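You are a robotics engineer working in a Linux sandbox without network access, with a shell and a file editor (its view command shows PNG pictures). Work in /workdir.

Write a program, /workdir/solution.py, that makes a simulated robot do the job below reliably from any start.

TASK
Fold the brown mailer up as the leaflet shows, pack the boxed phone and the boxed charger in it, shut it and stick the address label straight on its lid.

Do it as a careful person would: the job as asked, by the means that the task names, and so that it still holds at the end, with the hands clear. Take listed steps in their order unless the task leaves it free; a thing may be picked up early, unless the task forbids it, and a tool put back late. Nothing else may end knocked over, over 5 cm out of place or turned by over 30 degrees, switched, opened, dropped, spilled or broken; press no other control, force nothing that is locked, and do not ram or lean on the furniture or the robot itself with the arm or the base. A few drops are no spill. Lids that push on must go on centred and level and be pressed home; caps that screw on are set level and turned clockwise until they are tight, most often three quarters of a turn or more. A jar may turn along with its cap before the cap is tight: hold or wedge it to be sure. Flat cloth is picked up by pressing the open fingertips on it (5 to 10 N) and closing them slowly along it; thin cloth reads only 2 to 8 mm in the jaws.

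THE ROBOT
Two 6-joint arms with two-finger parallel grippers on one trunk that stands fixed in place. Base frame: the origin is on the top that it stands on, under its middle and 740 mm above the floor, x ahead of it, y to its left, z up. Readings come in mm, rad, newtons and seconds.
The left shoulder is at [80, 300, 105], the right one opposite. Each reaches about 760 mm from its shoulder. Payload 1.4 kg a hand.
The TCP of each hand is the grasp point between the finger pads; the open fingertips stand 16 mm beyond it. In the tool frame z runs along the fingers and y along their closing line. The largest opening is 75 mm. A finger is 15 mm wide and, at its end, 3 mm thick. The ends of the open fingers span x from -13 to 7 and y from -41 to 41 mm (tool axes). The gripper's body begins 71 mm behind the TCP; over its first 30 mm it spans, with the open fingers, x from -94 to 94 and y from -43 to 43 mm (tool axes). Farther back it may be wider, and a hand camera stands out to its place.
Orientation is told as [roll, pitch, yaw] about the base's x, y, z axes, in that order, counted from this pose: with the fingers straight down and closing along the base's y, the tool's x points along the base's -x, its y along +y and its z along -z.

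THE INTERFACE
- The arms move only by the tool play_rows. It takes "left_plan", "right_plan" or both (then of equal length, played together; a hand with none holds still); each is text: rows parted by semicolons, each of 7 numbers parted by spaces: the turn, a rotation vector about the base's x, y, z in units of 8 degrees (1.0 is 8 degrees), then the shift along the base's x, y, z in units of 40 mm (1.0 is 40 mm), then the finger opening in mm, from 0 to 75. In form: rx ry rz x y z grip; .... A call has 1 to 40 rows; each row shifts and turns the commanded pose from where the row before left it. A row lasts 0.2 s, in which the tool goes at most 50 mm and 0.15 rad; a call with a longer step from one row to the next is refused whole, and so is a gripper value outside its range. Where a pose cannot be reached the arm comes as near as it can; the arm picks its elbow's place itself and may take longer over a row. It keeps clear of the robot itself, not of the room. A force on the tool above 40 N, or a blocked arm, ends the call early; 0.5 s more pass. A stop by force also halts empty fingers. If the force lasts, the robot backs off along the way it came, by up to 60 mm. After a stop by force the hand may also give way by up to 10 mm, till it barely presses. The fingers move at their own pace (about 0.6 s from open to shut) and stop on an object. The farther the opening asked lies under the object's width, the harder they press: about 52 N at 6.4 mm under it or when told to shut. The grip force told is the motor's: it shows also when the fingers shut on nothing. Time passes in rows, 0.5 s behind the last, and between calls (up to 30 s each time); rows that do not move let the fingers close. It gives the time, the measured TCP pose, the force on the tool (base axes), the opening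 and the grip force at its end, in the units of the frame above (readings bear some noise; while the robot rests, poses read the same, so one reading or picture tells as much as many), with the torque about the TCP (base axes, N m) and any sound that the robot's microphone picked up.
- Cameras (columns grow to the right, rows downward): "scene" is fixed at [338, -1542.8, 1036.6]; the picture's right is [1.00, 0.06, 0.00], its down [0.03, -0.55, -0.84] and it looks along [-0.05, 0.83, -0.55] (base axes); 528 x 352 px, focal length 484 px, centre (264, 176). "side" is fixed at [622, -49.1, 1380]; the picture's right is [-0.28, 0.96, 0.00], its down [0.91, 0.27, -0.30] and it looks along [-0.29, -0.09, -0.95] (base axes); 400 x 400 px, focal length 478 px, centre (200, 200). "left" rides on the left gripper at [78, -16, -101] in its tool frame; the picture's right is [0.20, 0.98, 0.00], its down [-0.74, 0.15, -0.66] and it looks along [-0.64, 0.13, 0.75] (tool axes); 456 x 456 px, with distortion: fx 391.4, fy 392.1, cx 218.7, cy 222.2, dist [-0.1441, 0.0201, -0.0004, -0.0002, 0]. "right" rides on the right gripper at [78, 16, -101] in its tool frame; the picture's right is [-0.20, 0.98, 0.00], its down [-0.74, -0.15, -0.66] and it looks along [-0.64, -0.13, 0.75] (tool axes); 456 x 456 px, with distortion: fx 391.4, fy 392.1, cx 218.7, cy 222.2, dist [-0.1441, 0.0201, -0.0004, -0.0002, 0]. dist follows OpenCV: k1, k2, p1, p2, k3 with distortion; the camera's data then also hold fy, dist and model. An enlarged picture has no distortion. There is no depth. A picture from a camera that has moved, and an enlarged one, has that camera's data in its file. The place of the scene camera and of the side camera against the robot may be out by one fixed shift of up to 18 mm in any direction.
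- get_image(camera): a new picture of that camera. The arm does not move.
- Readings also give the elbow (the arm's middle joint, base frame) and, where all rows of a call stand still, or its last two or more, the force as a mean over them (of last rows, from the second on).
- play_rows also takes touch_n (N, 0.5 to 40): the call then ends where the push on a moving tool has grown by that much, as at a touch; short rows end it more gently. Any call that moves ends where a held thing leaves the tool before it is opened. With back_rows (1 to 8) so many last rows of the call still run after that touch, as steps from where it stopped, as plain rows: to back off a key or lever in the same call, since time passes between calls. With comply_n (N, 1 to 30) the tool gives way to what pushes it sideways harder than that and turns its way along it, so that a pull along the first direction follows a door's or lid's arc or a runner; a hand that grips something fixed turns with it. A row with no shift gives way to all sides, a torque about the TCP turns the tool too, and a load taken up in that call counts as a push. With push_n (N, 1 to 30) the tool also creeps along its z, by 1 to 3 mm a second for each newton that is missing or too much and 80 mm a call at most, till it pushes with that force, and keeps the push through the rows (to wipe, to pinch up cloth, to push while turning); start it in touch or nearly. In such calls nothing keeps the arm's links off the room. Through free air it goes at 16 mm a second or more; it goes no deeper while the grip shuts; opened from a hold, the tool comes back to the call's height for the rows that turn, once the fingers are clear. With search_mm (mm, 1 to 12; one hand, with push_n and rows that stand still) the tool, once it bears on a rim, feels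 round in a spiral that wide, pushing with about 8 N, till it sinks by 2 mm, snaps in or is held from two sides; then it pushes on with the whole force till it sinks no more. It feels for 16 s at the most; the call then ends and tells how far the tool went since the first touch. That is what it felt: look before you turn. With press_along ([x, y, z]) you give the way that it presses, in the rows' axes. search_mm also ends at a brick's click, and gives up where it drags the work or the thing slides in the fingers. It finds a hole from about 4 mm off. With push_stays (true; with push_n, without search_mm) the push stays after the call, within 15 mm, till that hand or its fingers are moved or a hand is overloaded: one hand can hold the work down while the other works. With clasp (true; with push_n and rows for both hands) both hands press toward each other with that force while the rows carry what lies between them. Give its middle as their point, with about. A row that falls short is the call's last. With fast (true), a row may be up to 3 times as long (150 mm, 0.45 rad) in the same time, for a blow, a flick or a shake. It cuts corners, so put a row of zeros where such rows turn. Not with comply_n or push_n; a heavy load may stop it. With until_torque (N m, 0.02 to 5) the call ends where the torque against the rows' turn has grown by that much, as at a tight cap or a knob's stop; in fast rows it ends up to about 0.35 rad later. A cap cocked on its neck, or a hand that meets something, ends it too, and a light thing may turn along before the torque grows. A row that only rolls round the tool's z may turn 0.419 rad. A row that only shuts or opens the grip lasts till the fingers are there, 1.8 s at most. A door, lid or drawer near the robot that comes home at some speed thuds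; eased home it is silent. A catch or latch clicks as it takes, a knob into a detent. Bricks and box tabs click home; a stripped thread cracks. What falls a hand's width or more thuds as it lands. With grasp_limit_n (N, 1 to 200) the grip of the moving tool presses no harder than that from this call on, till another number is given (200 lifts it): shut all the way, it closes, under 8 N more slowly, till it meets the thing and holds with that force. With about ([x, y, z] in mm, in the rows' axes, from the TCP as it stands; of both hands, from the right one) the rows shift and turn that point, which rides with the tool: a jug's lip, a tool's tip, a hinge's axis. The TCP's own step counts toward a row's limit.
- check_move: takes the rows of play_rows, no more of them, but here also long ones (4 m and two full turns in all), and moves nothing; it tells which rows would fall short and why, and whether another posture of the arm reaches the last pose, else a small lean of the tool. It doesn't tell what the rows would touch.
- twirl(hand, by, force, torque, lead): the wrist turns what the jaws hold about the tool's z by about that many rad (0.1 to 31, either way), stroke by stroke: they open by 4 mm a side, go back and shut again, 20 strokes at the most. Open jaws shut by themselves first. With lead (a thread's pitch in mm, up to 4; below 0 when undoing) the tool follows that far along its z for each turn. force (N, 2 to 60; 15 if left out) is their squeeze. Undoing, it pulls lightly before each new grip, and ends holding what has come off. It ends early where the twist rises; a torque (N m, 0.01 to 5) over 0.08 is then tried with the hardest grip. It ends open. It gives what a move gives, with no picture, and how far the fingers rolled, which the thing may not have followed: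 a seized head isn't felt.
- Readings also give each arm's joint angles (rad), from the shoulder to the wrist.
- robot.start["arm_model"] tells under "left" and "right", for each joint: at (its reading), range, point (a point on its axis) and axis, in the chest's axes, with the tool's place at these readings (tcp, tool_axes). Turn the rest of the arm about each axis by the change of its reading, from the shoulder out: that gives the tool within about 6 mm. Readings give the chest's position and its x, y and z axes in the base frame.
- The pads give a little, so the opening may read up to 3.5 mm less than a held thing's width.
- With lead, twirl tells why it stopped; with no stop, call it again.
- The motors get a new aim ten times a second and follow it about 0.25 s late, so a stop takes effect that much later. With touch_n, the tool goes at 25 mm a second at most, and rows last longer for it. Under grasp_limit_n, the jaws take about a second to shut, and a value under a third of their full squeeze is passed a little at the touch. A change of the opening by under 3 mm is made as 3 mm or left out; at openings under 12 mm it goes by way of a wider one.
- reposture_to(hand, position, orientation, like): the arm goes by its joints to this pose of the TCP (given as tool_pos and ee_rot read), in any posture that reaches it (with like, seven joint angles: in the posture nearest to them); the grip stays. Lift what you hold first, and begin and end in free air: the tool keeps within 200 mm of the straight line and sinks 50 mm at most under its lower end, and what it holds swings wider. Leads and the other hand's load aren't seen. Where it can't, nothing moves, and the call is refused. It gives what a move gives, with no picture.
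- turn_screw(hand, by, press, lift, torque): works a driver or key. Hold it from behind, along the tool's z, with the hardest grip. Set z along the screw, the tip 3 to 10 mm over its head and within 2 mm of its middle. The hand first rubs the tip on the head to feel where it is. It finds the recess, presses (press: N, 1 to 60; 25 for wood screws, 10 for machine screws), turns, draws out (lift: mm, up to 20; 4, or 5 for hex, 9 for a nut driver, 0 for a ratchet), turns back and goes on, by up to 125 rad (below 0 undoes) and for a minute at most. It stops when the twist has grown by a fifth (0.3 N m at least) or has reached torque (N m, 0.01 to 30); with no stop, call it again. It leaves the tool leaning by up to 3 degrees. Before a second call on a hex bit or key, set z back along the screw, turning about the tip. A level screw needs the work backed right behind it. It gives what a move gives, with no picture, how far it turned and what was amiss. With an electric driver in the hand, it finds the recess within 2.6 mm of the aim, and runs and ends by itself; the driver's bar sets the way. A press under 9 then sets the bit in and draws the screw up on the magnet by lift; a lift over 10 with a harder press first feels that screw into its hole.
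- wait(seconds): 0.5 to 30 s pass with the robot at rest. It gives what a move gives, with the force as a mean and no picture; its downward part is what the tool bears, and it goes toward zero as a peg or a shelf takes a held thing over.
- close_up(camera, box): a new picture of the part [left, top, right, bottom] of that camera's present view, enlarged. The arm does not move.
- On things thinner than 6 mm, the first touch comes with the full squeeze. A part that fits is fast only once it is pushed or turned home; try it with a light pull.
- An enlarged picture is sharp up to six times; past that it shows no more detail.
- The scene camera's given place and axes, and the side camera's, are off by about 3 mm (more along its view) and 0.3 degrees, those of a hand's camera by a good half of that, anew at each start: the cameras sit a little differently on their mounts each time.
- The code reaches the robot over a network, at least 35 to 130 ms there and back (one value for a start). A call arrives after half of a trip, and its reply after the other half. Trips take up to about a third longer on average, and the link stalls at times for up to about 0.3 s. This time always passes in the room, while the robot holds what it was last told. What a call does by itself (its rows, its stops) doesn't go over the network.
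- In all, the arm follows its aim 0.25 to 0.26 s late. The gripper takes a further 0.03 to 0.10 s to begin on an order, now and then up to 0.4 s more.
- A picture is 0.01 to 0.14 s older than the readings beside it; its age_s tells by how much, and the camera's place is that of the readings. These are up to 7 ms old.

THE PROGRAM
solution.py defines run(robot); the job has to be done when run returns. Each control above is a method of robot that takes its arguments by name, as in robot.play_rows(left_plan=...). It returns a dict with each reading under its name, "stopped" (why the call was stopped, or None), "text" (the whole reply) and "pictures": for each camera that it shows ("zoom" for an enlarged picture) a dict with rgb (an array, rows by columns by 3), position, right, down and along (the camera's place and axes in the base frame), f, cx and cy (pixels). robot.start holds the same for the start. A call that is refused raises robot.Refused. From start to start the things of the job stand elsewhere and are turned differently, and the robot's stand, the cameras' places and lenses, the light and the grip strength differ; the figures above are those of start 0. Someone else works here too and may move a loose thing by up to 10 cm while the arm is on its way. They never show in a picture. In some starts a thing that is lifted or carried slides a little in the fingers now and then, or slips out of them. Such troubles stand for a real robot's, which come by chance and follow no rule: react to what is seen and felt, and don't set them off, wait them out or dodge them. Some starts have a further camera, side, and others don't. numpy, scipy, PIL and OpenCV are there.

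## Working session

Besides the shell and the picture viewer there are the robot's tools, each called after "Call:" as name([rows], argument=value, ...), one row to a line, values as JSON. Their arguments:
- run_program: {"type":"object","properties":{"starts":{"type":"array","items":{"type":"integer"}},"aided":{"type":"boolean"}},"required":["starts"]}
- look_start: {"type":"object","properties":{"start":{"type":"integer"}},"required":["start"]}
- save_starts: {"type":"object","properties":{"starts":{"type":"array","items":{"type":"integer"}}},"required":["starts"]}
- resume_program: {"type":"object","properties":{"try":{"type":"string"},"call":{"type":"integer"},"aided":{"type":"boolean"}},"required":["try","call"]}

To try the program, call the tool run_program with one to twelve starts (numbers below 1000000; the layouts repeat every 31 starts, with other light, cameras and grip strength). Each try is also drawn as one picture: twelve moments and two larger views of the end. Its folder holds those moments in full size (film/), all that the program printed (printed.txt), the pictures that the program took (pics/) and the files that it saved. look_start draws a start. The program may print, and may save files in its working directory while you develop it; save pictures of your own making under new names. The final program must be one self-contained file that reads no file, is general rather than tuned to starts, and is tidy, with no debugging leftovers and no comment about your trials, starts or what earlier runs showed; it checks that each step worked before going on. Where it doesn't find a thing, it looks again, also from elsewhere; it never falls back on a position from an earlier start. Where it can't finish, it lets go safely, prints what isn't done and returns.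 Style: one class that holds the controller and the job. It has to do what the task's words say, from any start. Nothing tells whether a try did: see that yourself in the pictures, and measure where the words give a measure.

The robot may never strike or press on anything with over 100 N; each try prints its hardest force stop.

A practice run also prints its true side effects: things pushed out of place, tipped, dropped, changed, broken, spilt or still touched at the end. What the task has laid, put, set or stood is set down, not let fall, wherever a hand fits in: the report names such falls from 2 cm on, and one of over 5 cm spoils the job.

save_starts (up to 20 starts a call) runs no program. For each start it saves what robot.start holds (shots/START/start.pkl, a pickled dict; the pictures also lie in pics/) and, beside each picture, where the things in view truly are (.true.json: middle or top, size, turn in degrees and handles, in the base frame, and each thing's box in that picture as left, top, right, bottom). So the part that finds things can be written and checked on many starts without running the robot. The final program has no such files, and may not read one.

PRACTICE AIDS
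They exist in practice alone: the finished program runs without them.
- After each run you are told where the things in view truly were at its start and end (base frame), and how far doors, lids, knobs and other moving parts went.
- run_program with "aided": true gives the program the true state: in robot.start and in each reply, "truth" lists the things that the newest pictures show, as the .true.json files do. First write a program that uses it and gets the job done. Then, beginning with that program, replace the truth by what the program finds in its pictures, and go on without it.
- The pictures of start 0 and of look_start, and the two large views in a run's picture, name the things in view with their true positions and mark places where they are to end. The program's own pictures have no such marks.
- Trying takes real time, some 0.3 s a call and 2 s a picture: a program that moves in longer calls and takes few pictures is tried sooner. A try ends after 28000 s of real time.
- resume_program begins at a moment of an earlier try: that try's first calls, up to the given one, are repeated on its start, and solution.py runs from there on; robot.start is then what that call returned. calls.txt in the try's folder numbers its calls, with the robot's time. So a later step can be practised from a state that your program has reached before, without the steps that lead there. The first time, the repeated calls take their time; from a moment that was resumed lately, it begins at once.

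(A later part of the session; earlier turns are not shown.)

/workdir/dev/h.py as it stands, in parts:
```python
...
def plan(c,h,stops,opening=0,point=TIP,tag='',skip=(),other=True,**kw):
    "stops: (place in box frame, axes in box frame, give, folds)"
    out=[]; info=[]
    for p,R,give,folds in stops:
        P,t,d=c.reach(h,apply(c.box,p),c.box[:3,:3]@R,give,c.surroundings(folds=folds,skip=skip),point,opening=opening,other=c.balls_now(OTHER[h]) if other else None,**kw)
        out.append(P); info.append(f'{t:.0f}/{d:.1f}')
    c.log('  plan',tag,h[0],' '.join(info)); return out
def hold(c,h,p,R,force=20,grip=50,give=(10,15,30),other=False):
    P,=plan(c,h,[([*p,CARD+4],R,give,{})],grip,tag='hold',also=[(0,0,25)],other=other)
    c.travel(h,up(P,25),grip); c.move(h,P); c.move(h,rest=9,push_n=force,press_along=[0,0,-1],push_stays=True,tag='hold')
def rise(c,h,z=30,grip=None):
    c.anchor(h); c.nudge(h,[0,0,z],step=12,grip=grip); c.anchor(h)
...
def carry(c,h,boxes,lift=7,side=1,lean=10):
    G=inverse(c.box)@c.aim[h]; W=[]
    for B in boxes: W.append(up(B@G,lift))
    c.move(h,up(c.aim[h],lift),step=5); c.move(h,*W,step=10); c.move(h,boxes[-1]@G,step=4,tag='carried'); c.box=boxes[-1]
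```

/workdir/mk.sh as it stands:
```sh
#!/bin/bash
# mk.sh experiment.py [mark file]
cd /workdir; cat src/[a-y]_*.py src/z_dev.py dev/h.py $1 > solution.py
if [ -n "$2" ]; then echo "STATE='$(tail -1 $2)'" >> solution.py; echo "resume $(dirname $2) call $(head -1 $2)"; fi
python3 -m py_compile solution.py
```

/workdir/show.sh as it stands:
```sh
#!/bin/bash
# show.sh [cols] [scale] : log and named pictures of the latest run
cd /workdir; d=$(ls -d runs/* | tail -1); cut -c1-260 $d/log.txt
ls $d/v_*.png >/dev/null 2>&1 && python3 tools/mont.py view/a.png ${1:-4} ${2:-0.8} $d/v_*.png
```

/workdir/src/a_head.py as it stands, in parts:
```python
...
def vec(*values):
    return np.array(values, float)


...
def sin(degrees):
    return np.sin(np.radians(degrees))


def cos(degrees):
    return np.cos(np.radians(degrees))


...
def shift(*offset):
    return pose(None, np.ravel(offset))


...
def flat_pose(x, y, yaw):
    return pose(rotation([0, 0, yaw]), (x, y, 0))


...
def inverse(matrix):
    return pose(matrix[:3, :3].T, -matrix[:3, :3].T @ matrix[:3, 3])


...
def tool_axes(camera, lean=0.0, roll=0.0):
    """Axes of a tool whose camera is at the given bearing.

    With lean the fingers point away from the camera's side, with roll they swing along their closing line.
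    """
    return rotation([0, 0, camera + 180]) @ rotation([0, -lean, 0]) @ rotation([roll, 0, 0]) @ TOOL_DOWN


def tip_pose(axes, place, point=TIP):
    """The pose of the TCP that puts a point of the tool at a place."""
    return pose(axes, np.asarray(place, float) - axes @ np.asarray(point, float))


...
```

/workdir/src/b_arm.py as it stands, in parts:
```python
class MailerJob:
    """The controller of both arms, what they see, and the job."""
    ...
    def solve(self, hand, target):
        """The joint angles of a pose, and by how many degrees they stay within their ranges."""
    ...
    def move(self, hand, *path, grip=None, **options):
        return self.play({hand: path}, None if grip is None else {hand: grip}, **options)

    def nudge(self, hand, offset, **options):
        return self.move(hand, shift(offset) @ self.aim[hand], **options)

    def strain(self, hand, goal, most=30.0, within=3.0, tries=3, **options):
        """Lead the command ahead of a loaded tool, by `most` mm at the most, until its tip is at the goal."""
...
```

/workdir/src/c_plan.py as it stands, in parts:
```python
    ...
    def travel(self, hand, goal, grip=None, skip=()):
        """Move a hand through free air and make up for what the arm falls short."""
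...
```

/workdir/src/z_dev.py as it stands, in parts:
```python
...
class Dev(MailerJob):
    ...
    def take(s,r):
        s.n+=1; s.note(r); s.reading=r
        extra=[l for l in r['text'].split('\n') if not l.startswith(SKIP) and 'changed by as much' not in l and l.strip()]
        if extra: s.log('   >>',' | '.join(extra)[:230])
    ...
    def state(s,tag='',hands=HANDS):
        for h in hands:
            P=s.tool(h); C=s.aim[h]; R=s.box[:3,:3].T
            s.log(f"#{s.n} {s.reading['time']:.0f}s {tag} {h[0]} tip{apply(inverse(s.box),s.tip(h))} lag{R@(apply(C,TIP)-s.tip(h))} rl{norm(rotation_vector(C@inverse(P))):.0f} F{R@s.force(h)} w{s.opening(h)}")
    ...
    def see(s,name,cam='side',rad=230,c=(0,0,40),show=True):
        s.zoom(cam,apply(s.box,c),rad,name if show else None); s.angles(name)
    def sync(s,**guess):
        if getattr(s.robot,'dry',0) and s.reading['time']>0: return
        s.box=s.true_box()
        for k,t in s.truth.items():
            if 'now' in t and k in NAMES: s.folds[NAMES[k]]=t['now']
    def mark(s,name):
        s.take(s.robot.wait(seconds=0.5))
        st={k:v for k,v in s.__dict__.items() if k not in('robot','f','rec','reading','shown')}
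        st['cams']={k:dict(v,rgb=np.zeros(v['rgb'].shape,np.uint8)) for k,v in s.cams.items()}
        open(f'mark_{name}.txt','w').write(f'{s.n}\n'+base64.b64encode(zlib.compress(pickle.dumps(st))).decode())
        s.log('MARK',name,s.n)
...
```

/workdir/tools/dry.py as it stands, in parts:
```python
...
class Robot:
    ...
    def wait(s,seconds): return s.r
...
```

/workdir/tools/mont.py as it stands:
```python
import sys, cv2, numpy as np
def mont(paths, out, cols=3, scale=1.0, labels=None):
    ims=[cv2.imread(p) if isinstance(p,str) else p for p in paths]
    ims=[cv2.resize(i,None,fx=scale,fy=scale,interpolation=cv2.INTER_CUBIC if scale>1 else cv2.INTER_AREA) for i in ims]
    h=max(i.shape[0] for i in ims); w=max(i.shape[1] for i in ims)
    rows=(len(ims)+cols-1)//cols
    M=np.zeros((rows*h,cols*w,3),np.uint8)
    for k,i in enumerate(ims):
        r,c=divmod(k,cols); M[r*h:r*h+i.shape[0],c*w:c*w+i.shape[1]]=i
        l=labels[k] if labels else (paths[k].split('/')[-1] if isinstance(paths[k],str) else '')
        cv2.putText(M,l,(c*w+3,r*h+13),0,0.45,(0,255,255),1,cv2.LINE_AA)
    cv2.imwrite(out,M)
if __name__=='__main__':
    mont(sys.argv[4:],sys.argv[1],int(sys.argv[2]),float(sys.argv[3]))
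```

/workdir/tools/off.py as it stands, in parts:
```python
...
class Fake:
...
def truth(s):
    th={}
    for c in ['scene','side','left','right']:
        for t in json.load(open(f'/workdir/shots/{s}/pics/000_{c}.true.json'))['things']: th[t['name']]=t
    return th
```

View /workdir/shots/13/pics/000_side.png

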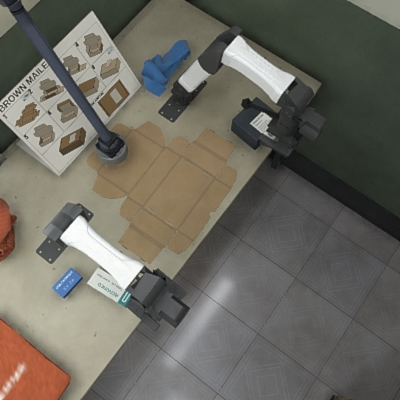

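View /workdir/shots/13/pics/000_scene.png

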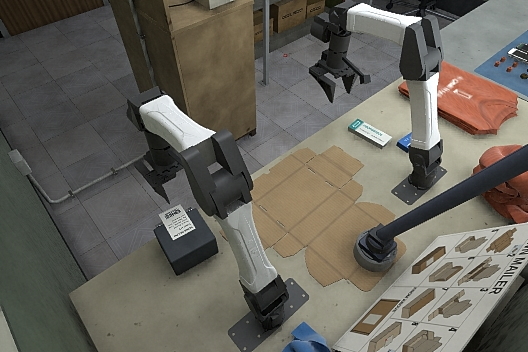

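```bash
cd /workdir && cat tools/off.py && cat dev/maps.py && cat > /tmp/t.py <<'E'
exec(open('/workdir/tools/off.py').read())
for k in range(31):
    t=truth(k); g=lambda n:('%4d %4d %4d'%(*t[n]['centre'][:2],t[n]['yaw'])) if n in t else '   ?    ?    ?'
    print('%2d'%k,'|'.join(g(n) for n in('brown mailer','label feeder','boxed phone','boxed charger')))
j=MailerJob(Fake(13)); print(np.degrees(j.arms['left']['range']).round(), j.arms['left']['plane'], j.arms['left']['wrist'])
for lean in (-15,0,15,30,45,60):
  for z in (0,60,200):
    ok=[r for r in range(60,800,10) if j.solve('left',tip_pose(tool_axes(180,lean),[80+r,300,z]))[1]>3]
    print(lean,z,ok[:1],ok[-1:],end=' ; ')
  print()
E
python3 /tmp/t.py
```

```text
import glob,pickle,sys,os,json
for f in sorted(glob.glob('/workdir/src/[a-y]_*.py')): exec(open(f).read())
np.set_printoptions(precision=1, suppress=True, linewidth=200)
sys.path.insert(0,'/workdir/tools')
from mont import mont
class Fake:
    def __init__(s,k): s.start=pickle.load(open(f'/workdir/shots/{k}/start.pkl','rb'))
def truth(s):
    th={}
    for c in ['scene','side','left','right']:
        for t in json.load(open(f'/workdir/shots/{s}/pics/000_{c}.true.json'))['things']: th[t['name']]=t
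    return th
for f in('kin','blank'): exec(open(f'/workdir/dev/{f}.py').read())
import sys,os; sys.path.insert(0,'tools')
from mont import mont
def truth(s):
    th={}
    for c in ['scene','side','left','right']:
        for t in json.load(open(f'shots/{s}/pics/000_{c}.true.json'))['things']: th[t['name']]=t
    return th
if __name__=='__main__':
  ims=[]; S=0.25
  for s in range(31):
    st=pickle.load(open(f'shots/{s}/start.pkl','rb')); p=st['pictures']['side']; th=truth(s)
    xs=np.arange(-200,520,1/S); ys=np.arange(-800,700,1/S)
    G=np.stack(list(np.meshgrid(xs,ys,indexing='ij'))+[np.zeros((len(xs),len(ys)))],-1)
    uv=project(p,G).astype(np.float32); im=cv2.remap(p['rgb'],uv[...,0],uv[...,1],cv2.INTER_LINEAR)[:,:,::-1].copy()
    px=lambda P:np.round((np.asarray(P)[:,[1,0]]-[ys[0],xs[0]])*S).astype(np.int32)
    m=th['brown mailer']; B=T(Rz(m['yaw']-90),m['centre'])
    cv2.polylines(im,[px(ap(B,np.c_[OUT,0*OUT[:,0]]))],True,(0,255,255),1)
    for n in('label feeder','address label','boxed phone','boxed charger'):
        if n in th:
            t=th[n]; cv2.polylines(im,[px(ap(T(Rz(t['yaw']),t['centre']),np.array([[1,1,0],[1,-1,0],[-1,-1,0],[-1,1,0]])*np.array(t['size'])/2))],True,(0,0,255),1)
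    for c in([60,300],[60,-300],[0,0]): cv2.circle(im,tuple(px([c])[0]),int(45*S),(0,255,0),1)
    cv2.line(im,tuple(px([[400,-800]])[0]),tuple(px([[400,700]])[0]),(255,0,255),1)
    ims.append(im)
  mont(ims,'view/a.png',4,1.0,[str(s) for s in range(31)])Traceback (most recent call last):
  File "/tmp/t.py", line 1, in <module>
    exec(open('/workdir/tools/off.py').read())
    ~~~~^^^^^^^^^^^^^^^^^^^^^^^^^^^^^^^^^^^^^^
  File "<string>", line 2, in <module>
  File "<string>", line 3
    def balls(self, hand, target, joints, opening):
IndentationError: unexpected indent
```

```bash
cd /workdir && sed -i "s|^for f in sorted(glob.glob('/workdir/src/\[a-y\]_\*.py')): exec(open(f).read())|exec(compile(''.join(open(f).read() for f in sorted(glob.glob('/workdir/src/[a-y]_*.py'))),'SRC','exec'))|" tools/off.py && python3 /tmp/t.py
```

```text
 0  233 -131   70| 202  221   83| 309 -468   90| 186 -474 -100
 1  293 -226   91| 250  109  102| 299 -630  112| 157 -593  177
 2  251 -228  119| 204  177   74| 312 -614 -166| 173 -538   15
 3  270 -182  117| 156  126   70| 313 -671   99| 131 -635 -149
 4  263   59   93| 205  399   80| 286 -313 -107| 154 -248   93
 5  312 -187   82| 220  173   84| 280 -626   62| 134 -594   91
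 6  233  133  103| 213  522   77| 258 -230  -36| 147 -195  -91
 7  248 -196   55| 248  155   90| 311 -659   -6| 163 -582  -59
 8  239 -241   65|   ?    ?    ?| 276 -662  -92| 153 -600   90
 9  271 -229   73|   ?    ?    ?| 318 -631  -31| 161 -581   18
10  246 -210   70| 181  192   89| 317 -620  155| 171 -581  -68
11  303 -208   90| 333  170   85| 272 -644  174| 180 -541  -75
12  237 -206  124| 236  154   99| 285 -567   33| 147 -605  131
13  262   17   92| 330  346   83| 286 -343 -174| 173 -410   87
14  238 -233   96| 173  174   86| 268 -674  109| 148 -605 -168
15  223 -184   80| 215  175   99| 272 -572  122| 114 -630  125
16  305 -149   94| 319  167   71| 281 -654   83| 167 -546   27
17  282 -210  107| 213  169   90| 276 -653   87| 161 -545  152
18  260 -190  110| 140  133  107| 315 -612  -95| 194 -588  -41
19  256 -159   66| 219  258   88| 310 -454  -15| 158 -498   69
20  291 -220   84| 264  180   83| 280 -664   86| 131 -609   67
21  249   18  117| 288  295   87| 289 -396  -22| 171 -386  -81
22  265 -153   74|   ?    ?    ?| 280 -602 -102| 152 -495  -33
23  280 -226  114| 177  124   88| 290 -663   82| 167 -636  -29
24  281 -220  115| 206   93   80| 295 -641   75| 185 -605   65
25  265 -232   72|   ?    ?    ?| 246 -620  -70| 135 -629   -9
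26  310 -238   81| 202  117  124| 282 -614 -145| 129 -553   99
27  271 -250   60| 316   89   89| 275 -595   94| 164 -541   96
28  249 -290   87| 297  103  114| 315 -657 -119| 142 -611  -59
29  273 -234  113| 262  118   69| 320 -620 -139| 151 -635  126
30  229  -73   59| 213  261   99| 319 -525 -109| 168 -498  142
[[-148.  173.]
 [ -88.  118.]
 [   2.  175.]
 [ -88.   88.]
 [   2.  178.]
 [-118.  118.]] [(20.00024343803085+105.1j), (131.10136319197264+344.6j), (381.8033525257972+372.29999999999995j), (381.822440112897+298.2617909624297j)] [ -44.    -0.  -166.3]
-15 0 [60] [350] ; -15 60 [60] [290] ; -15 200 [] [] ; 
0 0 [60] [440] ; 0 60 [60] [400] ; 0 200 [] [] ; 
15 0 [60] [500] ; 15 60 [60] [480] ; 15 200 [180] [330] ; 
30 0 [60] [570] ; 30 60 [60] [550] ; 30 200 [100] [460] ; 
45 0 [130] [640] ; 45 60 [100] [630] ; 45 200 [80] [550] ; 
60 0 [290] [700] ; 60 60 [180] [690] ; 60 200 [120] [630] ; 
```

```bash
cd /workdir && cat > dev/x3.py <<'E'
def exp(c):
    rise(c,'left',2); carry(c,'left',[flat_pose(313,100,100)],lift=5)
    c.move('left',grip=30); rise(c,'left',45); c.see('turned',rad=330,show=False); c.sync()
    hold(c,'left',(12,20),tool_axes(90,10,-20),25,0)
    g=(10,10,10); H=tool_axes(90,0,58); Y=-55
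    arc=lambda a,r:vec(-66.4-r*cos(a),Y,r*sin(a))
    W=plan(c,'right',[([-345,Y,25],H,g,{}),([-340,Y,-18],H,g,{}),([-292,Y,-18],H,g,{}),([-250,Y,2],H,g,{}),([-190,Y,6],H,g,{}),([-140,Y,5],H,g,{}),([-108,Y,5],H,g,{})]+[(arc(a,44)+[8*sin(a),0,0],H,g,{}) for a in(25,45,65,85,100,115)]+[(arc(a,46)+3*vec(-sin(a),0,-cos(a)),tool_axes(90,0,45),g,{}) for a in(125,135,142)],skip=['back','lid','flap',('wing',1),('wing',-1),('back ear',1),('back ear',-1)])
    c.travel('right',W[0],0); c.move('right',*W[1:3],step=8,tag='in')
    c.move('right',*W[3:6],step=10,tag='slide'); c.see('slide',c=(-100,0,60),rad=200)
    c.move('right',W[6],step=6,tag='under'); c.see('under',c=(-100,0,60),rad=200)
    c.move('right',*W[7:10],step=6,tag='65'); c.see('65',c=(-100,0,100),rad=200)
    c.move('right',*W[10:13],step=6,tag='115'); c.see('115',c=(-50,0,100),rad=200)
    if c.truth['brown mailer']['tilt']>5 or c.truth['back wall']['now']<60: return
    for a,P in zip((125,135,142),W[13:]):
        c.strain('right',P,most=22); c.state(str(a)); c.see(str(a),c=(-50,0,100),rad=200,show=a==142)
    c.move('right',W[12],W[10],c.box@shift(-90,0,-10)@inverse(c.box)@W[10],step=10); c.see('off',c=(-50,0,100),rad=200); c.see('off','scene',c=(-50,0,100),rad=200)
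    c.sync(); c.mark('back')
E
./mk.sh dev/x3.py runs/019_start13/mark_turned.txt && python3 tools/dry.py 13
```

```text
resume runs/019_start13 call 52
  plan hold l 0/0.0
  plan  r 0/0.2 0/0.0 0/0.0 0/0.0 0/0.0 0/0.0 0/0.0 0/0.0 0/0.0 0/0.0 0/0.0 0/0.0 0/0.0 0/0.0 0/0.0 0/0.0
```

Call:
resume_program(try="runs/019_start13", call=52, aided=true)

```text
start 13: the program ran to its end; ended at 100 s after 21 calls; force stops 3, the hardest at 44 N; side effects: post box is still touched; post box lid is still touched; picture: runs/021_start13/film.png
truly, at the start (base frame, mm): brown mailer middle [262.0, 17.0, 2.0], turned 92.0 degrees; boxed phone middle [286.0, -343.0, 9.0], turned -174.0 degrees; brown mailer inside top [258.0, 16.0, 3.0], turned 92.0 degrees; boxed charger middle [173.0, -410.0, 10.0], turned 87.0 degrees; address label middle [367.0, 341.0, 75.0], turned 83.0 degrees; label feeder middle [330.0, 346.0, 38.0], turned 83.0 degrees; brown mailer right front ear middle [354.0, 155.0, 2.0], turned to -0.0 degrees (shut 90.0, open 0.0); brown mailer right inner wall middle [254.0, 226.0, 2.0], turned to 0.0 degrees (shut 90.0, open 0.0); brown mailer left inner wall middle [270.0, -193.0, 2.0], turned to 0.0 degrees (shut 90.0, open 0.0); brown mailer right wall top middle [255.0, 191.0, 2.0], turned to 0.0 degrees (shut 90.0, open 0.0); brown mailer left front ear middle [364.0, -115.0, 2.0], turned to -0.0 degrees (shut 90.0, open 0.0); brown mailer left wall top middle [268.0, -158.0, 2.0], turned to 0.0 degrees (shut 90.0, open 0.0); brown mailer right outer wall middle [257.0, 156.0, 2.0], turned to 0.0 degrees (shut 90.0, open 0.0); brown mailer left outer wall middle [267.0, -123.0, 2.0], turned to 0.0 degrees (shut 90.0,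 open 0.0); brown mailer front wall middle [360.0, 20.0, 2.0], turned to 0.0 degrees (shut 90.0, open 0.0); brown mailer right back ear middle [160.0, 148.0, 2.0], turned to 0.0 degrees (shut 90.0, open 0.0)
truly, at the end (base frame, mm): brown mailer middle [253.0, 190.0, 2.0], turned -154.0 degrees; boxed phone middle [286.0, -343.0, 9.0], turned -174.0 degrees; brown mailer inside top [255.0, 186.0, 3.0], turned -154.0 degrees; boxed charger middle [173.0, -410.0, 10.0], turned 87.0 degrees; address label middle [344.0, 375.0, 75.0], turned 85.0 degrees; brown mailer lid middle [327.0, 39.0, 66.0], turned to 41.1 degrees (shut 90.0, open 0.0); brown mailer back wall middle [296.0, 102.0, 8.0], turned to 11.4 degrees (shut 90.0, open 0.0); brown mailer left lid wing middle [435.0, 91.0, 67.0], turned to 0.2 degrees (shut 90.0, open 0.0); brown mailer tuck flap middle [345.0, 1.0, 145.0], turned to 30.6 degrees (shut 90.0, open 0.0); brown mailer front wall middle [223.0, 251.0, 33.0], turned to 87.6 degrees (shut 90.0, open 0.0); brown mailer right back ear middle [174.0, 45.0, 8.0], turned to 0.3 degrees (shut 90.0, open 0.0); brown mailer left back ear middle [416.0, 163.0, 8.0], turned to 0.5 degrees (shut 90.0, open 0.0); brown mailer right outer wall middle [127.0, 129.0, 2.0], turned to 0.1 degrees (shut 90.0, open 0.0); brown mailer right wall top middle [96.0, 113.0, 2.0], turned to -0.1 degrees (shut 90.0, open 0.0); brown mailer right lid wing middle [219.0, -14.0, 67.0], turned to 0.1 degrees (shut 90.0, open 0.0); brown mailer right front ear middle [101.0, 194.0, 32.0], turned to -4.0 degrees (shut 90.0, open 0.0)
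truly, parts that move: brown mailer right front ear turns from 90 (shut) to 0 (open) degrees: -0 at the start, -4.1 to -0 on the way, -4 at the end; brown mailer right inner wall turns from 90 (shut) to 0 (open) degrees: 0 at the start, 0 to 0 on the way, -0 at the end; brown mailer left inner wall turns from 90 (shut) to 0 (open) degrees: 0 at the start, 0 to 0 on the way, 0 at the end; brown mailer right wall top turns from 90 (shut) to 0 (open) degrees: 0 at the start, -0.1 to 0 on the way, -0.1 at the end; brown mailer left front ear turns from 90 (shut) to 0 (open) degrees: -0 at the start, -4.1 to -0 on the way, -4 at the end; brown mailer left wall top turns from 90 (shut) to 0 (open) degrees: 0 at the start, 0 to 0 on the way, -0 at the end; brown mailer right outer wall turns from 90 (shut) to 0 (open) degrees: 0 at the start, 0 to 0.5 on the way, 0.1 at the end; brown mailer left outer wall turns from 90 (shut) to 0 (open) degrees: 0 at the start, -0.1 to 0.2 on the way, 0.2 at the end
```

```bash
cd /workdir && ./show.sh 3 0.9
```

```text
#56 70s carried l tip[64.2 43.4 35.3] lag[0.2 3.9 0.3] rl0 F[ 0.8 -2.2 20.5] w2.3
  T#59 turned [316. 101.   2.] 99 0 front=84 fe-=-4 fe+=-4
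  plan hold l 0/0.0
#63 80s hold l tip[11.2 21.2  0.4] lag[ 0.8 -1.2  6.6] rl1 F[ 9.8  0.6 23.8] w0.0
  plan  r 0/0.2 0/0.0 0/0.0 0/0.0 0/0.0 0/0.0 0/0.0 0/0.0 0/0.0 0/0.0 0/0.0 0/0.0 0/0.0 0/0.0 0/0.0 0/0.0
#65 86s in r tip[-294.8  -59.6  -23.7] lag[2.8 4.6 5.7] rl2 F[-3.3 -4.7 -0.2] w0.0
   >> stopped in row 10 (left hand): the force on the tool passed its limit at 40 N (the readings are from after the stop); the commanded pose is now the measured one
#66 88s slide r tip[-239.2  -69.6   -4.7] lag[0. 0. 0.] rl0 F[-0.8  2.9  1.3] w0.0
  T#67 slide [314. 107.   2.] 100 0 back=4 front=83 fe-=-4 lid=7 fe+=-4 flap=28
   >> stopped in row 10 (left hand): the force on the tool passed its limit at 40 N (the readings are from after the stop); the commanded pose is now the measured one
#68 90s under r tip[-210.4  -79.9  -14.3] lag[0. 0. 0.] rl0 F[-1.5  2.8  0.3] w0.0
  T#69 under [299. 127.   2.] 104 0 front=82 fe-=-4 lid=4 fe+=-4 flap=46
   >> stopped in row 19 (right hand): the force on the tool passed its limit at 44 N (the readings are from after the stop); the commanded pose is now the measured one
#70 95s 65 r tip[-148.9  -82.     0.3] lag[0. 0. 0.] rl0 F[-8.7 -1.7  4.1] w0.0
  T#71 65 [267. 164.   2.] 112 0 front=88 fe-=-4? lid=10 fe+=-4 flap=54
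#72 100s 115 r tip[-35.7 -50.8  43.4] lag[-4.8 -4.2 -3.5] rl2 F[-7.   4.5  3.3] w0.0
  T#73 115 [253. 190.   2.] 116 0 back=12 front=88 fe-=-4? lid=41 fe+=-4 flap=31
```

View /workdir/view/a.png

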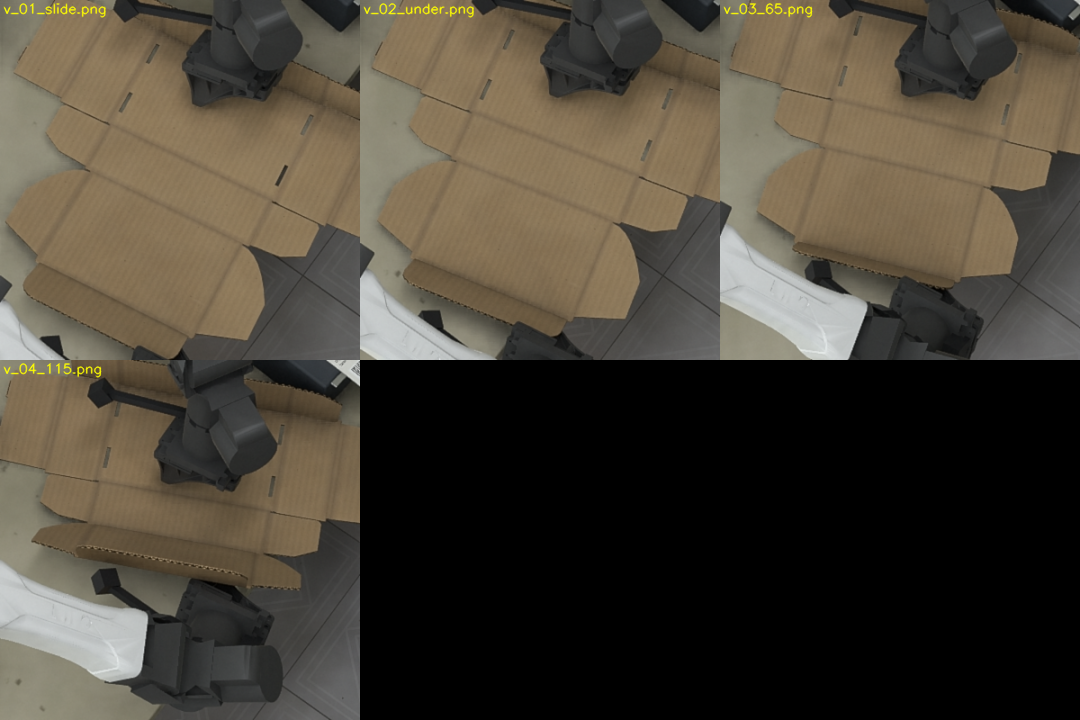

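```bash
cd /workdir && cat > dev/x3.py <<'E'
def exp(c):
    rise(c,'left',2); carry(c,'left',[flat_pose(313,100,100)],lift=5)
    c.move('left',grip=30); rise(c,'left',45); c.see('turned',rad=330,show=False); c.sync()
    hold(c,'left',(12,20),tool_axes(90,10,-20),20,0)
    g=(10,10,10); H=tool_axes(90,0,56); Y=-55
    arc=lambda a,r:vec(-66.4-r*cos(a),Y,r*sin(a))
    lid=lambda a,r:vec(-128-r*cos(a),Y,10*min(1,a/40)+r*sin(a))
    W=plan(c,'right',[([-345,Y,25],H,g,{}),([-340,Y,-18],H,g,{}),([-292,Y,-18],H,g,{})]+[(lid(a,r),H,g,{}) for a,r in((10,160),(30,148),(50,130),(64,108))]+[([-160,Y,50],H,g,{}),([-148,Y,6],H,g,{}),([-108,Y,6],H,g,{})]+[(arc(a,44)+[8*sin(a),0,0],H,g,{}) for a in(25,45,65,85,100,115)]+[(arc(a,46)+3*vec(-sin(a),0,-cos(a)),tool_axes(90,0,45),g,{}) for a in(125,135,142)],skip=['back','lid','flap',('wing',1),('wing',-1),('back ear',1),('back ear',-1)])
    c.travel('right',W[0],0); c.move('right',*W[1:3],step=8,tag='in')
    if not c.move('right',*W[3:7],step=10,tag='lift'): return
    c.see('lift',c=(-100,0,60),rad=200)
    if not c.move('right',*W[7:9],step=10,tag='down'): return
    c.see('down',c=(-100,0,60),rad=200)
    ok=c.move('right',W[9],step=6,tag='under'); c.see('under',c=(-100,0,60),rad=200)
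    if not ok: return
    c.move('right',*W[10:13],step=6,tag='65'); c.see('65',c=(-100,0,100),rad=200)
    c.move('right',*W[13:16],step=6,tag='115'); c.see('115',c=(-50,0,100),rad=200)
    if c.truth['brown mailer']['tilt']>5 or c.truth['back wall']['now']<60: return
    for a,P in zip((125,135,142),W[16:]):
        c.strain('right',P,most=22); c.state(str(a)); c.see(str(a),c=(-50,0,100),rad=200,show=a==142)
    c.move('right',W[15],W[13],c.box@shift(-90,0,-10)@inverse(c.box)@W[13],step=10); c.see('off',c=(-50,0,100),rad=200); c.see('off','scene',c=(-50,0,100),rad=200)
    c.sync(); c.mark('back')
E
./mk.sh dev/x3.py runs/019_start13/mark_turned.txt && python3 tools/dry.py 13
```

```text
resume runs/019_start13 call 52
  plan hold l 0/0.0
  plan  r 0/0.1 0/0.0 0/0.0 0/0.0 0/0.0 0/0.0 0/0.0 0/0.0 0/0.0 0/0.0 0/0.0 0/0.0 0/0.0 0/0.0 0/0.0 0/0.0 0/0.0 0/0.0 0/0.0
```

Call:
resume_program(try="runs/019_start13", call=52, aided=true)

```text
start 13: the program ran to its end; ended at 113 s after 38 calls; force stops 0; side effects: post box is still touched; picture: runs/022_start13/film.png
truly, at the start (base frame, mm): brown mailer middle [262.0, 17.0, 2.0], turned 92.0 degrees; boxed phone middle [286.0, -343.0, 9.0], turned -174.0 degrees; brown mailer inside top [258.0, 16.0, 3.0], turned 92.0 degrees; boxed charger middle [173.0, -410.0, 10.0], turned 87.0 degrees; address label middle [367.0, 341.0, 75.0], turned 83.0 degrees; label feeder middle [330.0, 346.0, 38.0], turned 83.0 degrees; brown mailer right front ear middle [354.0, 155.0, 2.0], turned to -0.0 degrees (shut 90.0, open 0.0); brown mailer right inner wall middle [254.0, 226.0, 2.0], turned to 0.0 degrees (shut 90.0, open 0.0); brown mailer left inner wall middle [270.0, -193.0, 2.0], turned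 to 0.0 degrees (shut 90.0, open 0.0); brown mailer right wall top middle [255.0, 191.0, 2.0], turned to 0.0 degrees (shut 90.0, open 0.0); brown mailer left front ear middle [364.0, -115.0, 2.0], turned to -0.0 degrees (shut 90.0, open 0.0); brown mailer left wall top middle [268.0, -158.0, 2.0], turned to 0.0 degrees (shut 90.0, open 0.0); brown mailer right outer wall middle [257.0, 156.0, 2.0], turned to 0.0 degrees (shut 90.0, open 0.0); brown mailer left outer wall middle [267.0, -123.0, 2.0], turned to 0.0 degrees (shut 90.0, open 0.0); brown mailer front wall middle [360.0, 20.0, 2.0], turned to 0.0 degrees (shut 90.0, open 0.0); brown mailer right back ear middle [160.0, 148.0, 2.0], turned to 0.0 degrees (shut 90.0, open 0.0)
truly, at the end (base frame, mm): brown mailer middle [311.0, 107.0, 2.0], turned -165.0 degrees; boxed phone middle [286.0, -343.0, 9.0], turned -174.0 degrees; brown mailer inside top [312.0, 104.0, 3.0], turned -165.0 degrees; boxed charger middle [173.0, -410.0, 10.0], turned 87.0 degrees; address label middle [367.0, 341.0, 75.0], turned 83.0 degrees; brown mailer front wall middle [293.0, 176.0, 33.0], turned to 83.0 degrees (shut 90.0, open 0.0); brown mailer lid middle [343.0, -17.0, 114.0], turned to -2.6 degrees (shut 90.0, open 0.0); brown mailer back wall middle [331.0, 29.0, 30.0], turned to 62.5 degrees (shut 90.0, open 0.0); brown mailer right outer wall middle [175.0, 72.0, 2.0], turned to 0.2 degrees (shut 90.0, open 0.0); brown mailer left lid wing middle [460.0, 13.0, 115.0], turned to -0.6 degrees (shut 90.0, open 0.0); brown mailer right front ear middle [162.0, 144.0, 31.0], turned to -4.1 degrees (shut 90.0, open 0.0); brown mailer left back ear middle [462.0, 63.0, 28.0], turned to 0.2 degrees (shut 90.0, open 0.0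); brown mailer right back ear middle [201.0, -4.0, 28.0], turned to 0.1 degrees (shut 90.0, open 0.0); brown mailer right wall top middle [142.0, 64.0, 2.0], turned to -0.0 degrees (shut 90.0, open 0.0); brown mailer tuck flap middle [355.0, -62.0, 194.0], turned to -0.6 degrees (shut 90.0, open 0.0); brown mailer left outer wall middle [447.0, 143.0, 2.0], turned to 0.1 degrees (shut 90.0, open 0.0)
truly, parts that move: brown mailer right front ear turns from 90 (shut) to 0 (open) degrees: -0 at the start, -4.1 to -0 on the way, -4.1 at the end; brown mailer right inner wall turns from 90 (shut) to 0 (open) degrees: 0 at the start, 0 to 0 on the way, -0 at the end; brown mailer left inner wall turns from 90 (shut) to 0 (open) degrees: 0 at the start, 0 to 0 on the way, 0 at the end; brown mailer right wall top turns from 90 (shut) to 0 (open) degrees: 0 at the start, 0 to 0 on the way, -0 at the end; brown mailer left front ear turns from 90 (shut) to 0 (open) degrees: -0 at the start, -4.1 to -0 on the way, -4.1 at the end; brown mailer left wall top turns from 90 (shut) to 0 (open) degrees: 0 at the start, 0 to 0 on the way, -0 at the end; brown mailer right outer wall turns from 90 (shut) to 0 (open) degrees: 0 at the start, 0 to 0.2 on the way, 0.2 at the end; brown mailer left outer wall turns from 90 (shut) to 0 (open) degrees: 0 at the start, 0 to 0.2 on the way, 0.1 at the end
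```

```bash
cd /workdir && ./show.sh 4 0.8
```

```text
#56 70s carried l tip[64.1 43.4 35.3] lag[0.3 3.9 0.3] rl0 F[ 0.8 -2.2 20.4] w2.3
  T#59 turned [316. 101.   2.] 99 0 front=84 fe-=-4 fe+=-4
  plan hold l 0/0.0
#62 79s hold l tip[11.1 20.9  3.4] lag[ 0.9 -0.9  3.6] rl0 F[ 8.3  1.2 20.3] w0.0
  plan  r 0/0.1 0/0.0 0/0.0 0/0.0 0/0.0 0/0.0 0/0.0 0/0.0 0/0.0 0/0.0 0/0.0 0/0.0 0/0.0 0/0.0 0/0.0 0/0.0 0/0.0 0/0.0 0/0.0
#64 85s in r tip[-295.3  -59.5  -18.9] lag[3.3 4.5 0.9] rl1 F[-6.1 -1.7  0.3] w0.0
#65 90s lift r tip[-178.1  -55.1  107.3] lag[ 2.7  0.1 -0.3] rl0 F[-3.1  3.  -0.5] w0.0
  T#66 lift [316. 101.   2.] 99 0 back=25 front=84 fe-=-4? lid=31 fe+=-4 flap=-2
#67 93s down r tip[-148.2  -55.6   12.9] lag[ 0.2  0.6 -6.9] rl2 F[-4.6 -0.   2.3] w0.0
  T#68 down [317. 101.   2.] 99 0 back=11 front=84 fe-=-4? lid=37 fe+=-4 flap=1
#69 95s under r tip[-117.9  -68.9    4.6] lag[ 9.9 13.9  1.4] rl5 F[-15.6  -7.2   6.5] w0.0
  T#70 under [312. 106.   2.] 103 0 front=83 fe-=-4? w-=-2 lid=59 fe+=-4 flap=1
#71 97s 65 r tip[-85.4 -58.1  29.8] lag[ 7.7  3.1 10.1] rl3 F[-6.9 -1.9 -1.7] w0.0
  T#72 65 [311. 108.   2.] 104 0 back=44 front=83 fe-=-4? lid=26 fe+=-4
#73 99s 115 r tip[-49.2 -54.5  35.1] lag[ 8.7 -0.5  4.8] rl2 F[-9.4  0.6  2.2] w0.0
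  T#74 115 [311. 108.   2.] 104 0 back=94 front=83 fe-=-4? lid=14 fe+=-4
#77 102s 125 l tip[13.2 24.2  3.7] lag[-1.2 -4.2  3.3] rl1 F[ 8.6  0.8 19.3] w0.0
#77 102s 125 r tip[-43.7 -55.3  38.2] lag[17.9 -1.2 13.7] rl5 F[-10.9   5.3  -0.7] w0.0
  T#78 125 [311. 108.   2.] 104 0 back=102 front=83 fe-=-4? lid=4 fe+=-4
#81 105s 135 l tip[13.1 24.2  3.7] lag[-1.1 -4.2  3.3] rl1 F[ 8.5 -0.2 19.5] w0.0
#81 105s 135 r tip[-31.5 -57.2  38.4] lag[3.5 5.6 1.6] rl2 F[-3.4 -4.9  4.9] w0.0
  T#82 135 [311. 108.   2.] 104 0 back=118 front=83 fe-=-4? lid=-20 fe+=-4
#85 108s 142 l tip[13.  24.3  3.7] lag[-1.  -4.3  3.3] rl1 F[ 8.4 -0.1 20. ] w0.0
#85 108s 142 r tip[-27.4 -56.4  34.3] lag[ -6.3  10.5 -13.2] rl4 F[-2.7 -6.3  8.1] w0.0
  T#86 142 [311. 108.   2.] 104 0 back=124 front=83 fe-=-4? lid=-28 fe+=-4
  T#88 off [311. 108.   2.] 105 0 back=62 front=83 fe-=-4? lid=-3 fe+=-4
  T#89 off [311. 108.   2.] 105 0 back=62 front=83 fe-=-4? lid=-3 fe+=-4
MARK back 90
```

View /workdir/view/a.png

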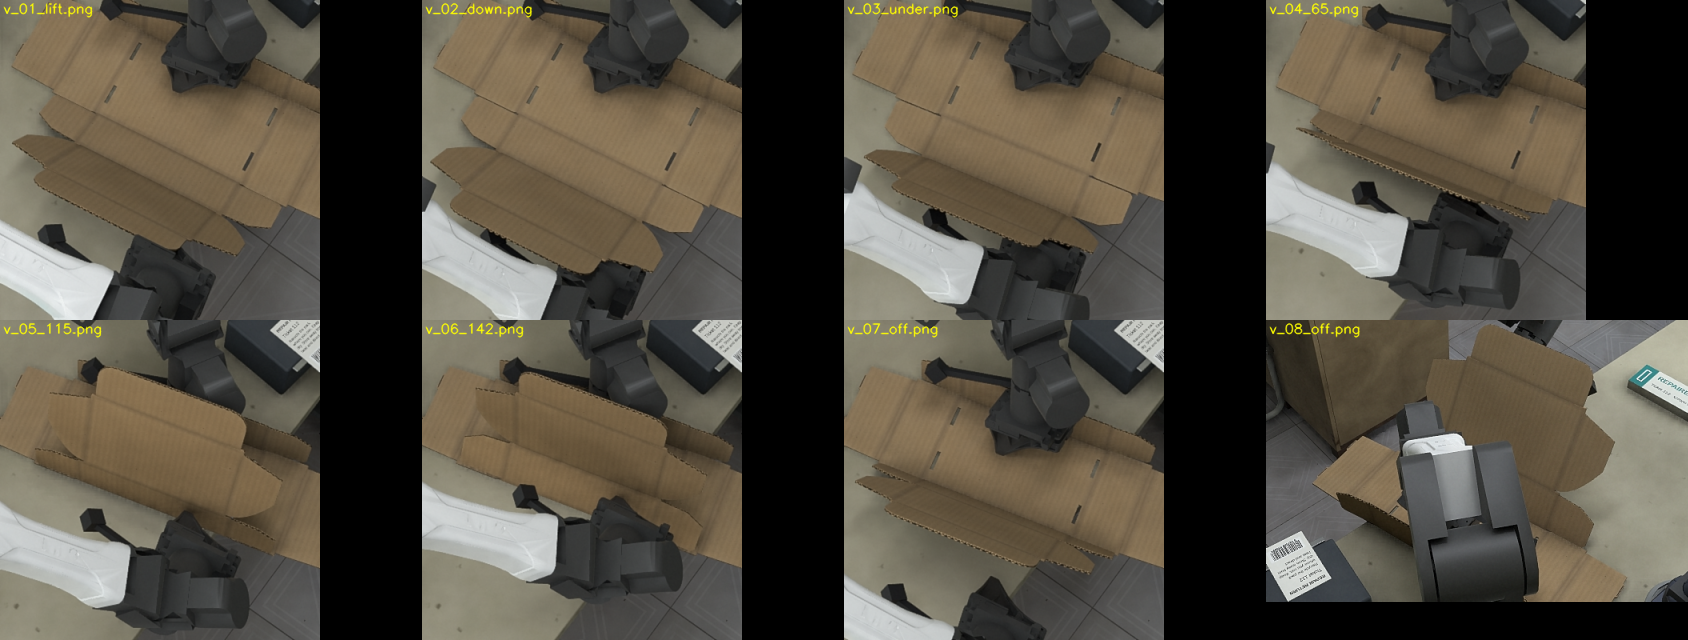

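```bash
cd /workdir && cat > dev/x3.py <<'E'
def exp(c):
    rise(c,'left',2); carry(c,'left',[flat_pose(326,100,100)],lift=5)
    c.move('left',grip=30); rise(c,'left',45); c.see('turned',rad=330,show=False); c.sync()
    hold(c,'left',(5,10),tool_axes(90,10,-15),20,0)
    g=(10,10,10); H=tool_axes(90,0,56); Y=-82
    arc=lambda a,r:vec(-66.4-r*cos(a),Y,r*sin(a))
    lid=lambda a,r:vec(-128-r*cos(a),Y+10,10*min(1,a/40)+r*sin(a))
    W=plan(c,'right',[([-345,Y+25,25],H,g,{}),([-340,Y+25,-18],H,g,{}),([-292,Y+25,-18],H,g,{})]+[(lid(a,r),H,g,{}) for a,r in((10,160),(30,148),(50,130),(64,108))]+[([-160,Y,50],H,g,{}),([-150,Y,-14],H,g,{}),([-110,Y,-14],H,g,{})]+[(arc(a,44)+[10*sin(a),0,0],H,g,{}) for a in(25,45,65,85,100,115)]+[(arc(a,46)+3*vec(-sin(a),0,-cos(a)),tool_axes(90,0,45),g,{}) for a in(130,140,146)],skip=['back','lid','flap',('wing',1),('wing',-1),('back ear',1),('back ear',-1)])
    c.travel('right',W[0],0); c.move('right',*W[1:3],step=8,tag='in')
    if not c.move('right',*W[3:9],step=10,tag='down'): return
    c.see('down',c=(-100,0,60),rad=200,show=False)
    ok=c.move('right',W[9],step=6,tag='under'); c.see('under',c=(-100,0,60),rad=200)
    if not ok: return
    c.move('right',*W[10:13],step=6,tag='65'); c.see('65',c=(-100,0,100),rad=200,show=False)
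    c.move('right',*W[13:16],step=6,tag='115'); c.see('115',c=(-50,0,100),rad=200,show=False)
    if c.truth['brown mailer']['tilt']>5 or c.truth['back wall']['now']<60: return
    for a,P in zip((130,140,146),W[16:]):
        c.strain('right',P,most=25); c.state(str(a),['right']); c.see(str(a),c=(-50,0,100),rad=200,show=a==146)
    c.move('right',W[15],W[13],c.box@shift(-90,0,-10)@inverse(c.box)@W[13],step=10); c.see('off',c=(-50,0,100),rad=200); c.see('off','scene',c=(-50,0,100),rad=200,show=False)
    rise(c,'left',60); c.sync(); c.mark('back')
E
./mk.sh dev/x3.py runs/019_start13/mark_turned.txt && python3 tools/dry.py 13
```

```text
resume runs/019_start13 call 52
  plan hold l 0/0.0
  plan  r 0/0.1 0/0.0 0/0.0 0/0.0 0/0.0 0/0.0 0/0.0 0/0.0 0/0.0 0/0.0 0/0.0 0/0.0 0/0.0 0/0.0 0/0.0 0/0.0 0/0.0 0/0.0 0/0.0
```

Call:
resume_program(try="runs/019_start13", call=52, aided=true)

```text
start 13: the program ran to its end; ended at 108 s after 31 calls; force stops 0; side effects: none; picture: runs/023_start13/film.png
truly, at the start (base frame, mm): brown mailer middle [262.0, 17.0, 2.0], turned 92.0 degrees; boxed phone middle [286.0, -343.0, 9.0], turned -174.0 degrees; brown mailer inside top [258.0, 16.0, 3.0], turned 92.0 degrees; boxed charger middle [173.0, -410.0, 10.0], turned 87.0 degrees; address label middle [367.0, 341.0, 75.0], turned 83.0 degrees; label feeder middle [330.0, 346.0, 38.0], turned 83.0 degrees; brown mailer right front ear middle [354.0, 155.0, 2.0], turned to -0.0 degrees (shut 90.0, open 0.0); brown mailer right inner wall middle [254.0, 226.0, 2.0], turned to 0.0 degrees (shut 90.0, open 0.0); brown mailer left inner wall middle [270.0, -193.0, 2.0], turned to 0.0 degrees (shut 90.0, open 0.0); brown mailer right wall top middle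 [255.0, 191.0, 2.0], turned to 0.0 degrees (shut 90.0, open 0.0); brown mailer left front ear middle [364.0, -115.0, 2.0], turned to -0.0 degrees (shut 90.0, open 0.0); brown mailer left wall top middle [268.0, -158.0, 2.0], turned to 0.0 degrees (shut 90.0, open 0.0); brown mailer right outer wall middle [257.0, 156.0, 2.0], turned to 0.0 degrees (shut 90.0, open 0.0); brown mailer left outer wall middle [267.0, -123.0, 2.0], turned to 0.0 degrees (shut 90.0, open 0.0); brown mailer front wall middle [360.0, 20.0, 2.0], turned to 0.0 degrees (shut 90.0, open 0.0); brown mailer right back ear middle [160.0, 148.0, 2.0], turned to 0.0 degrees (shut 90.0, open 0.0)
truly, at the end (base frame, mm): brown mailer middle [327.0, 102.0, 2.0], turned -170.0 degrees; boxed phone middle [286.0, -343.0, 9.0], turned -174.0 degrees; brown mailer inside top [328.0, 98.0, 3.0], turned -170.0 degrees; boxed charger middle [173.0, -410.0, 10.0], turned 87.0 degrees; address label middle [367.0, 341.0, 75.0], turned 83.0 degrees; brown mailer left lid wing middle [471.0, -23.0, 101.0], turned to 1.3 degrees (shut 90.0, open 0.0); brown mailer front wall middle [315.0, 171.0, 33.0], turned to 83.5 degrees (shut 90.0, open 0.0); brown mailer lid middle [352.0, -42.0, 100.0], turned to -16.0 degrees (shut 90.0, open 0.0); brown mailer back wall middle [341.0, 20.0, 29.0], turned to 59.1 degrees (shut 90.0, open 0.0); brown mailer left back ear middle [474.0, 44.0, 27.0], turned to -0.1 degrees (shut 90.0, open 0.0); brown mailer right outer wall middle [189.0, 78.0, 2.0], turned to 0.0 degrees (shut 90.0, open 0.0); brown mailer right front ear middle [182.0, 150.0, 31.0], turned to -4.1 degrees (shut 90.0, open 0.0); brown mailer tuck flap middle [364.0, -109.0, 163.0], turned to -1.1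 degrees (shut 90.0, open 0.0); brown mailer right back ear middle [208.0, -2.0, 27.0], turned to -0.2 degrees (shut 90.0, open 0.0); brown mailer left front ear middle [448.0, 196.0, 31.0], turned to -4.0 degrees (shut 90.0, open 0.0); brown mailer left outer wall middle [465.0, 126.0, 1.0], turned to -0.1 degrees (shut 90.0, open 0.0)
truly, parts that move: brown mailer right front ear turns from 90 (shut) to 0 (open) degrees: -0 at the start, -4.1 to -0 on the way, -4.1 at the end; brown mailer right inner wall turns from 90 (shut) to 0 (open) degrees: 0 at the start, 0 to 0 on the way, -0 at the end; brown mailer left inner wall turns from 90 (shut) to 0 (open) degrees: 0 at the start, 0 to 0 on the way, 0 at the end; brown mailer right wall top turns from 90 (shut) to 0 (open) degrees: 0 at the start, 0 to 0 on the way, -0 at the end; brown mailer left front ear turns from 90 (shut) to 0 (open) degrees: -0 at the start, -4.1 to -0 on the way, -4 at the end; brown mailer left wall top turns from 90 (shut) to 0 (open) degrees: 0 at the start, 0 to 0 on the way, -0 at the end; brown mailer right outer wall turns from 90 (shut) to 0 (open) degrees: 0 at the start, 0 to 0.2 on the way, 0 at the end; brown mailer left outer wall turns from 90 (shut) to 0 (open) degrees: 0 at the start, -0.1 to 0.1 on the way, -0.1 at the end
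```

```bash
cd /workdir && ./show.sh 4 0.8
```

```text
#56 70s carried l tip[64.7 31.8 35.2] lag[-0.3  2.5  0.3] rl0 F[-0.1 -2.1 17.2] w2.3
  T#59 turned [328. 101.   2.] 99 0 front=84 fe-=-4 fe+=-4
  plan hold l 0/0.0
#62 78s hold l tip[ 4.8 12.4  2.5] lag[ 0.2 -2.4  4.5] rl1 F[ 6.1  0.4 19.7] w0.0
  plan  r 0/0.1 0/0.0 0/0.0 0/0.0 0/0.0 0/0.0 0/0.0 0/0.0 0/0.0 0/0.0 0/0.0 0/0.0 0/0.0 0/0.0 0/0.0 0/0.0 0/0.0 0/0.0 0/0.0
#64 84s in r tip[-294.9  -56.7  -18.9] lag[ 2.9 -0.3  0.9] rl0 F[-4.3 -3.6 -2.2] w0.0
#65 92s down r tip[-149.4  -81.8   -8.6] lag[-0.6 -0.2 -5.4] rl1 F[-1.7  1.6  2.8] w0.0
  T#66 down [328. 101.   1.] 99 0 back=9 front=84 fe-=-4? w-=2 lid=30 fe+=-4
   >> the right forearm leant on something, up to 15 N
#67 94s under r tip[-124.1  -85.5  -17.3] lag[14.1  3.5  3.3] rl2 F[-16.9  -4.4  -0.7] w0.0
  T#68 under [328. 101.   2.] 99 0 back=4 front=84 fe-=-4 w-=2 lid=48 fe+=-4
   >> the right forearm leant on something, up to 14 N
#69 97s 65 r tip[-87.1 -82.8  28.2] lag[11.2  0.8 11.7] rl3 F[-8.1 -8.1 -1.7] w0.0
  T#70 65 [327. 102.   2.] 99 0 back=50 front=84 fe-=-4? w-=1 lid=20 fe+=-4
#71 99s 115 r tip[-48.9 -83.5  37.1] lag[10.2  1.5  2.7] rl2 F[-9.   4.6  2.6] w0.0
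  T#72 115 [327. 102.   1.] 100 0 back=107 front=84 fe-=-4 w-=1 lid=-9 fe+=-4
#73 100s 130 r tip[-41.  -82.6  37.1] lag[12.1  2.   2.8] rl2 F[-11.3   5.5   1.5] w0.0
  T#74 130 [327. 102.   1.] 100 0 back=116 front=84 fe-=-4 w-=1 lid=-23 fe+=-4
#75 101s 140 r tip[-33.7 -82.5  33. ] lag[12.6  2.6  1.7] rl2 F[-13.3   3.    4.4] w0.0
  T#76 140 [327. 102.   1.] 100 0 back=127 front=84 fe-=-4 w-=1 lid=-36 fe+=-4
#77 102s 146 r tip[-30.3 -82.1  30.2] lag[13.   2.7 -0.3] rl2 F[-10.3  -1.    6.5] w0.0
  T#78 146 [327. 102.   2.] 100 0 back=132 front=84 fe-=-4 w-=1 lid=-44 fe+=-4
  T#80 off [327. 102.   2.] 100 0 back=59 front=84 fe-=-4? w-=1 lid=-16 fe+=-4 flap=-1
  T#81 off [327. 102.   2.] 100 0 back=59 front=84 fe-=-4? w-=1 lid=-16 fe+=-4 flap=-1
MARK back 83
```

```bash
cd /workdir && cat > dev/x4.py <<'E'
def exp(c):
    hold(c,'left',(30,10),tool_axes(90,10,-22),20,0)
    g=(10,10,10); H=tool_axes(90,0,56); Y=-40
    arc=lambda a,r:vec(-66.4-r*cos(a),Y,r*sin(a))
    W=plan(c,'right',[([-125,Y,30],H,g,{})]+[(arc(a,44)+[10*sin(a),0,0],H,g,{}) for a in(65,85,100,115)]+[(arc(a,46)+3*vec(-sin(a),0,-cos(a))+[12,0,0],tool_axes(90,0,45),g,{}) for a in(130,140,150)],skip=['back','lid','flap',('wing',1),('wing',-1),('back ear',1),('back ear',-1)])
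    c.move('right',W[0])
    for last,secs in((6,0),(6,20),(7,0),(7,20)):
        c.move('right',*W[1:last+1],step=10,tag='in'); c.see('in',show=False)
        if secs: c.take(c.robot.wait(seconds=secs)); c.see('in',show=False)
        c.move('right',*W[last-1::-1],step=10); c.see('off',show=False)
        c.take(c.robot.wait(seconds=10)); c.see('off+10',show=False)
    c.nudge('right',c.box[:3,0]*-80); rise(c,'left',60); c.see('end'); c.sync(); c.mark('back')
E
./mk.sh dev/x4.py runs/023_start13/mark_back.txt && python3 tools/dry.py 13
```

```text
resume runs/023_start13 call 83
  plan hold l 0/1.1
  plan  r 0/0.0 0/0.0 0/0.0 0/0.0 0/0.0 0/0.0 0/0.0 0/0.0
```

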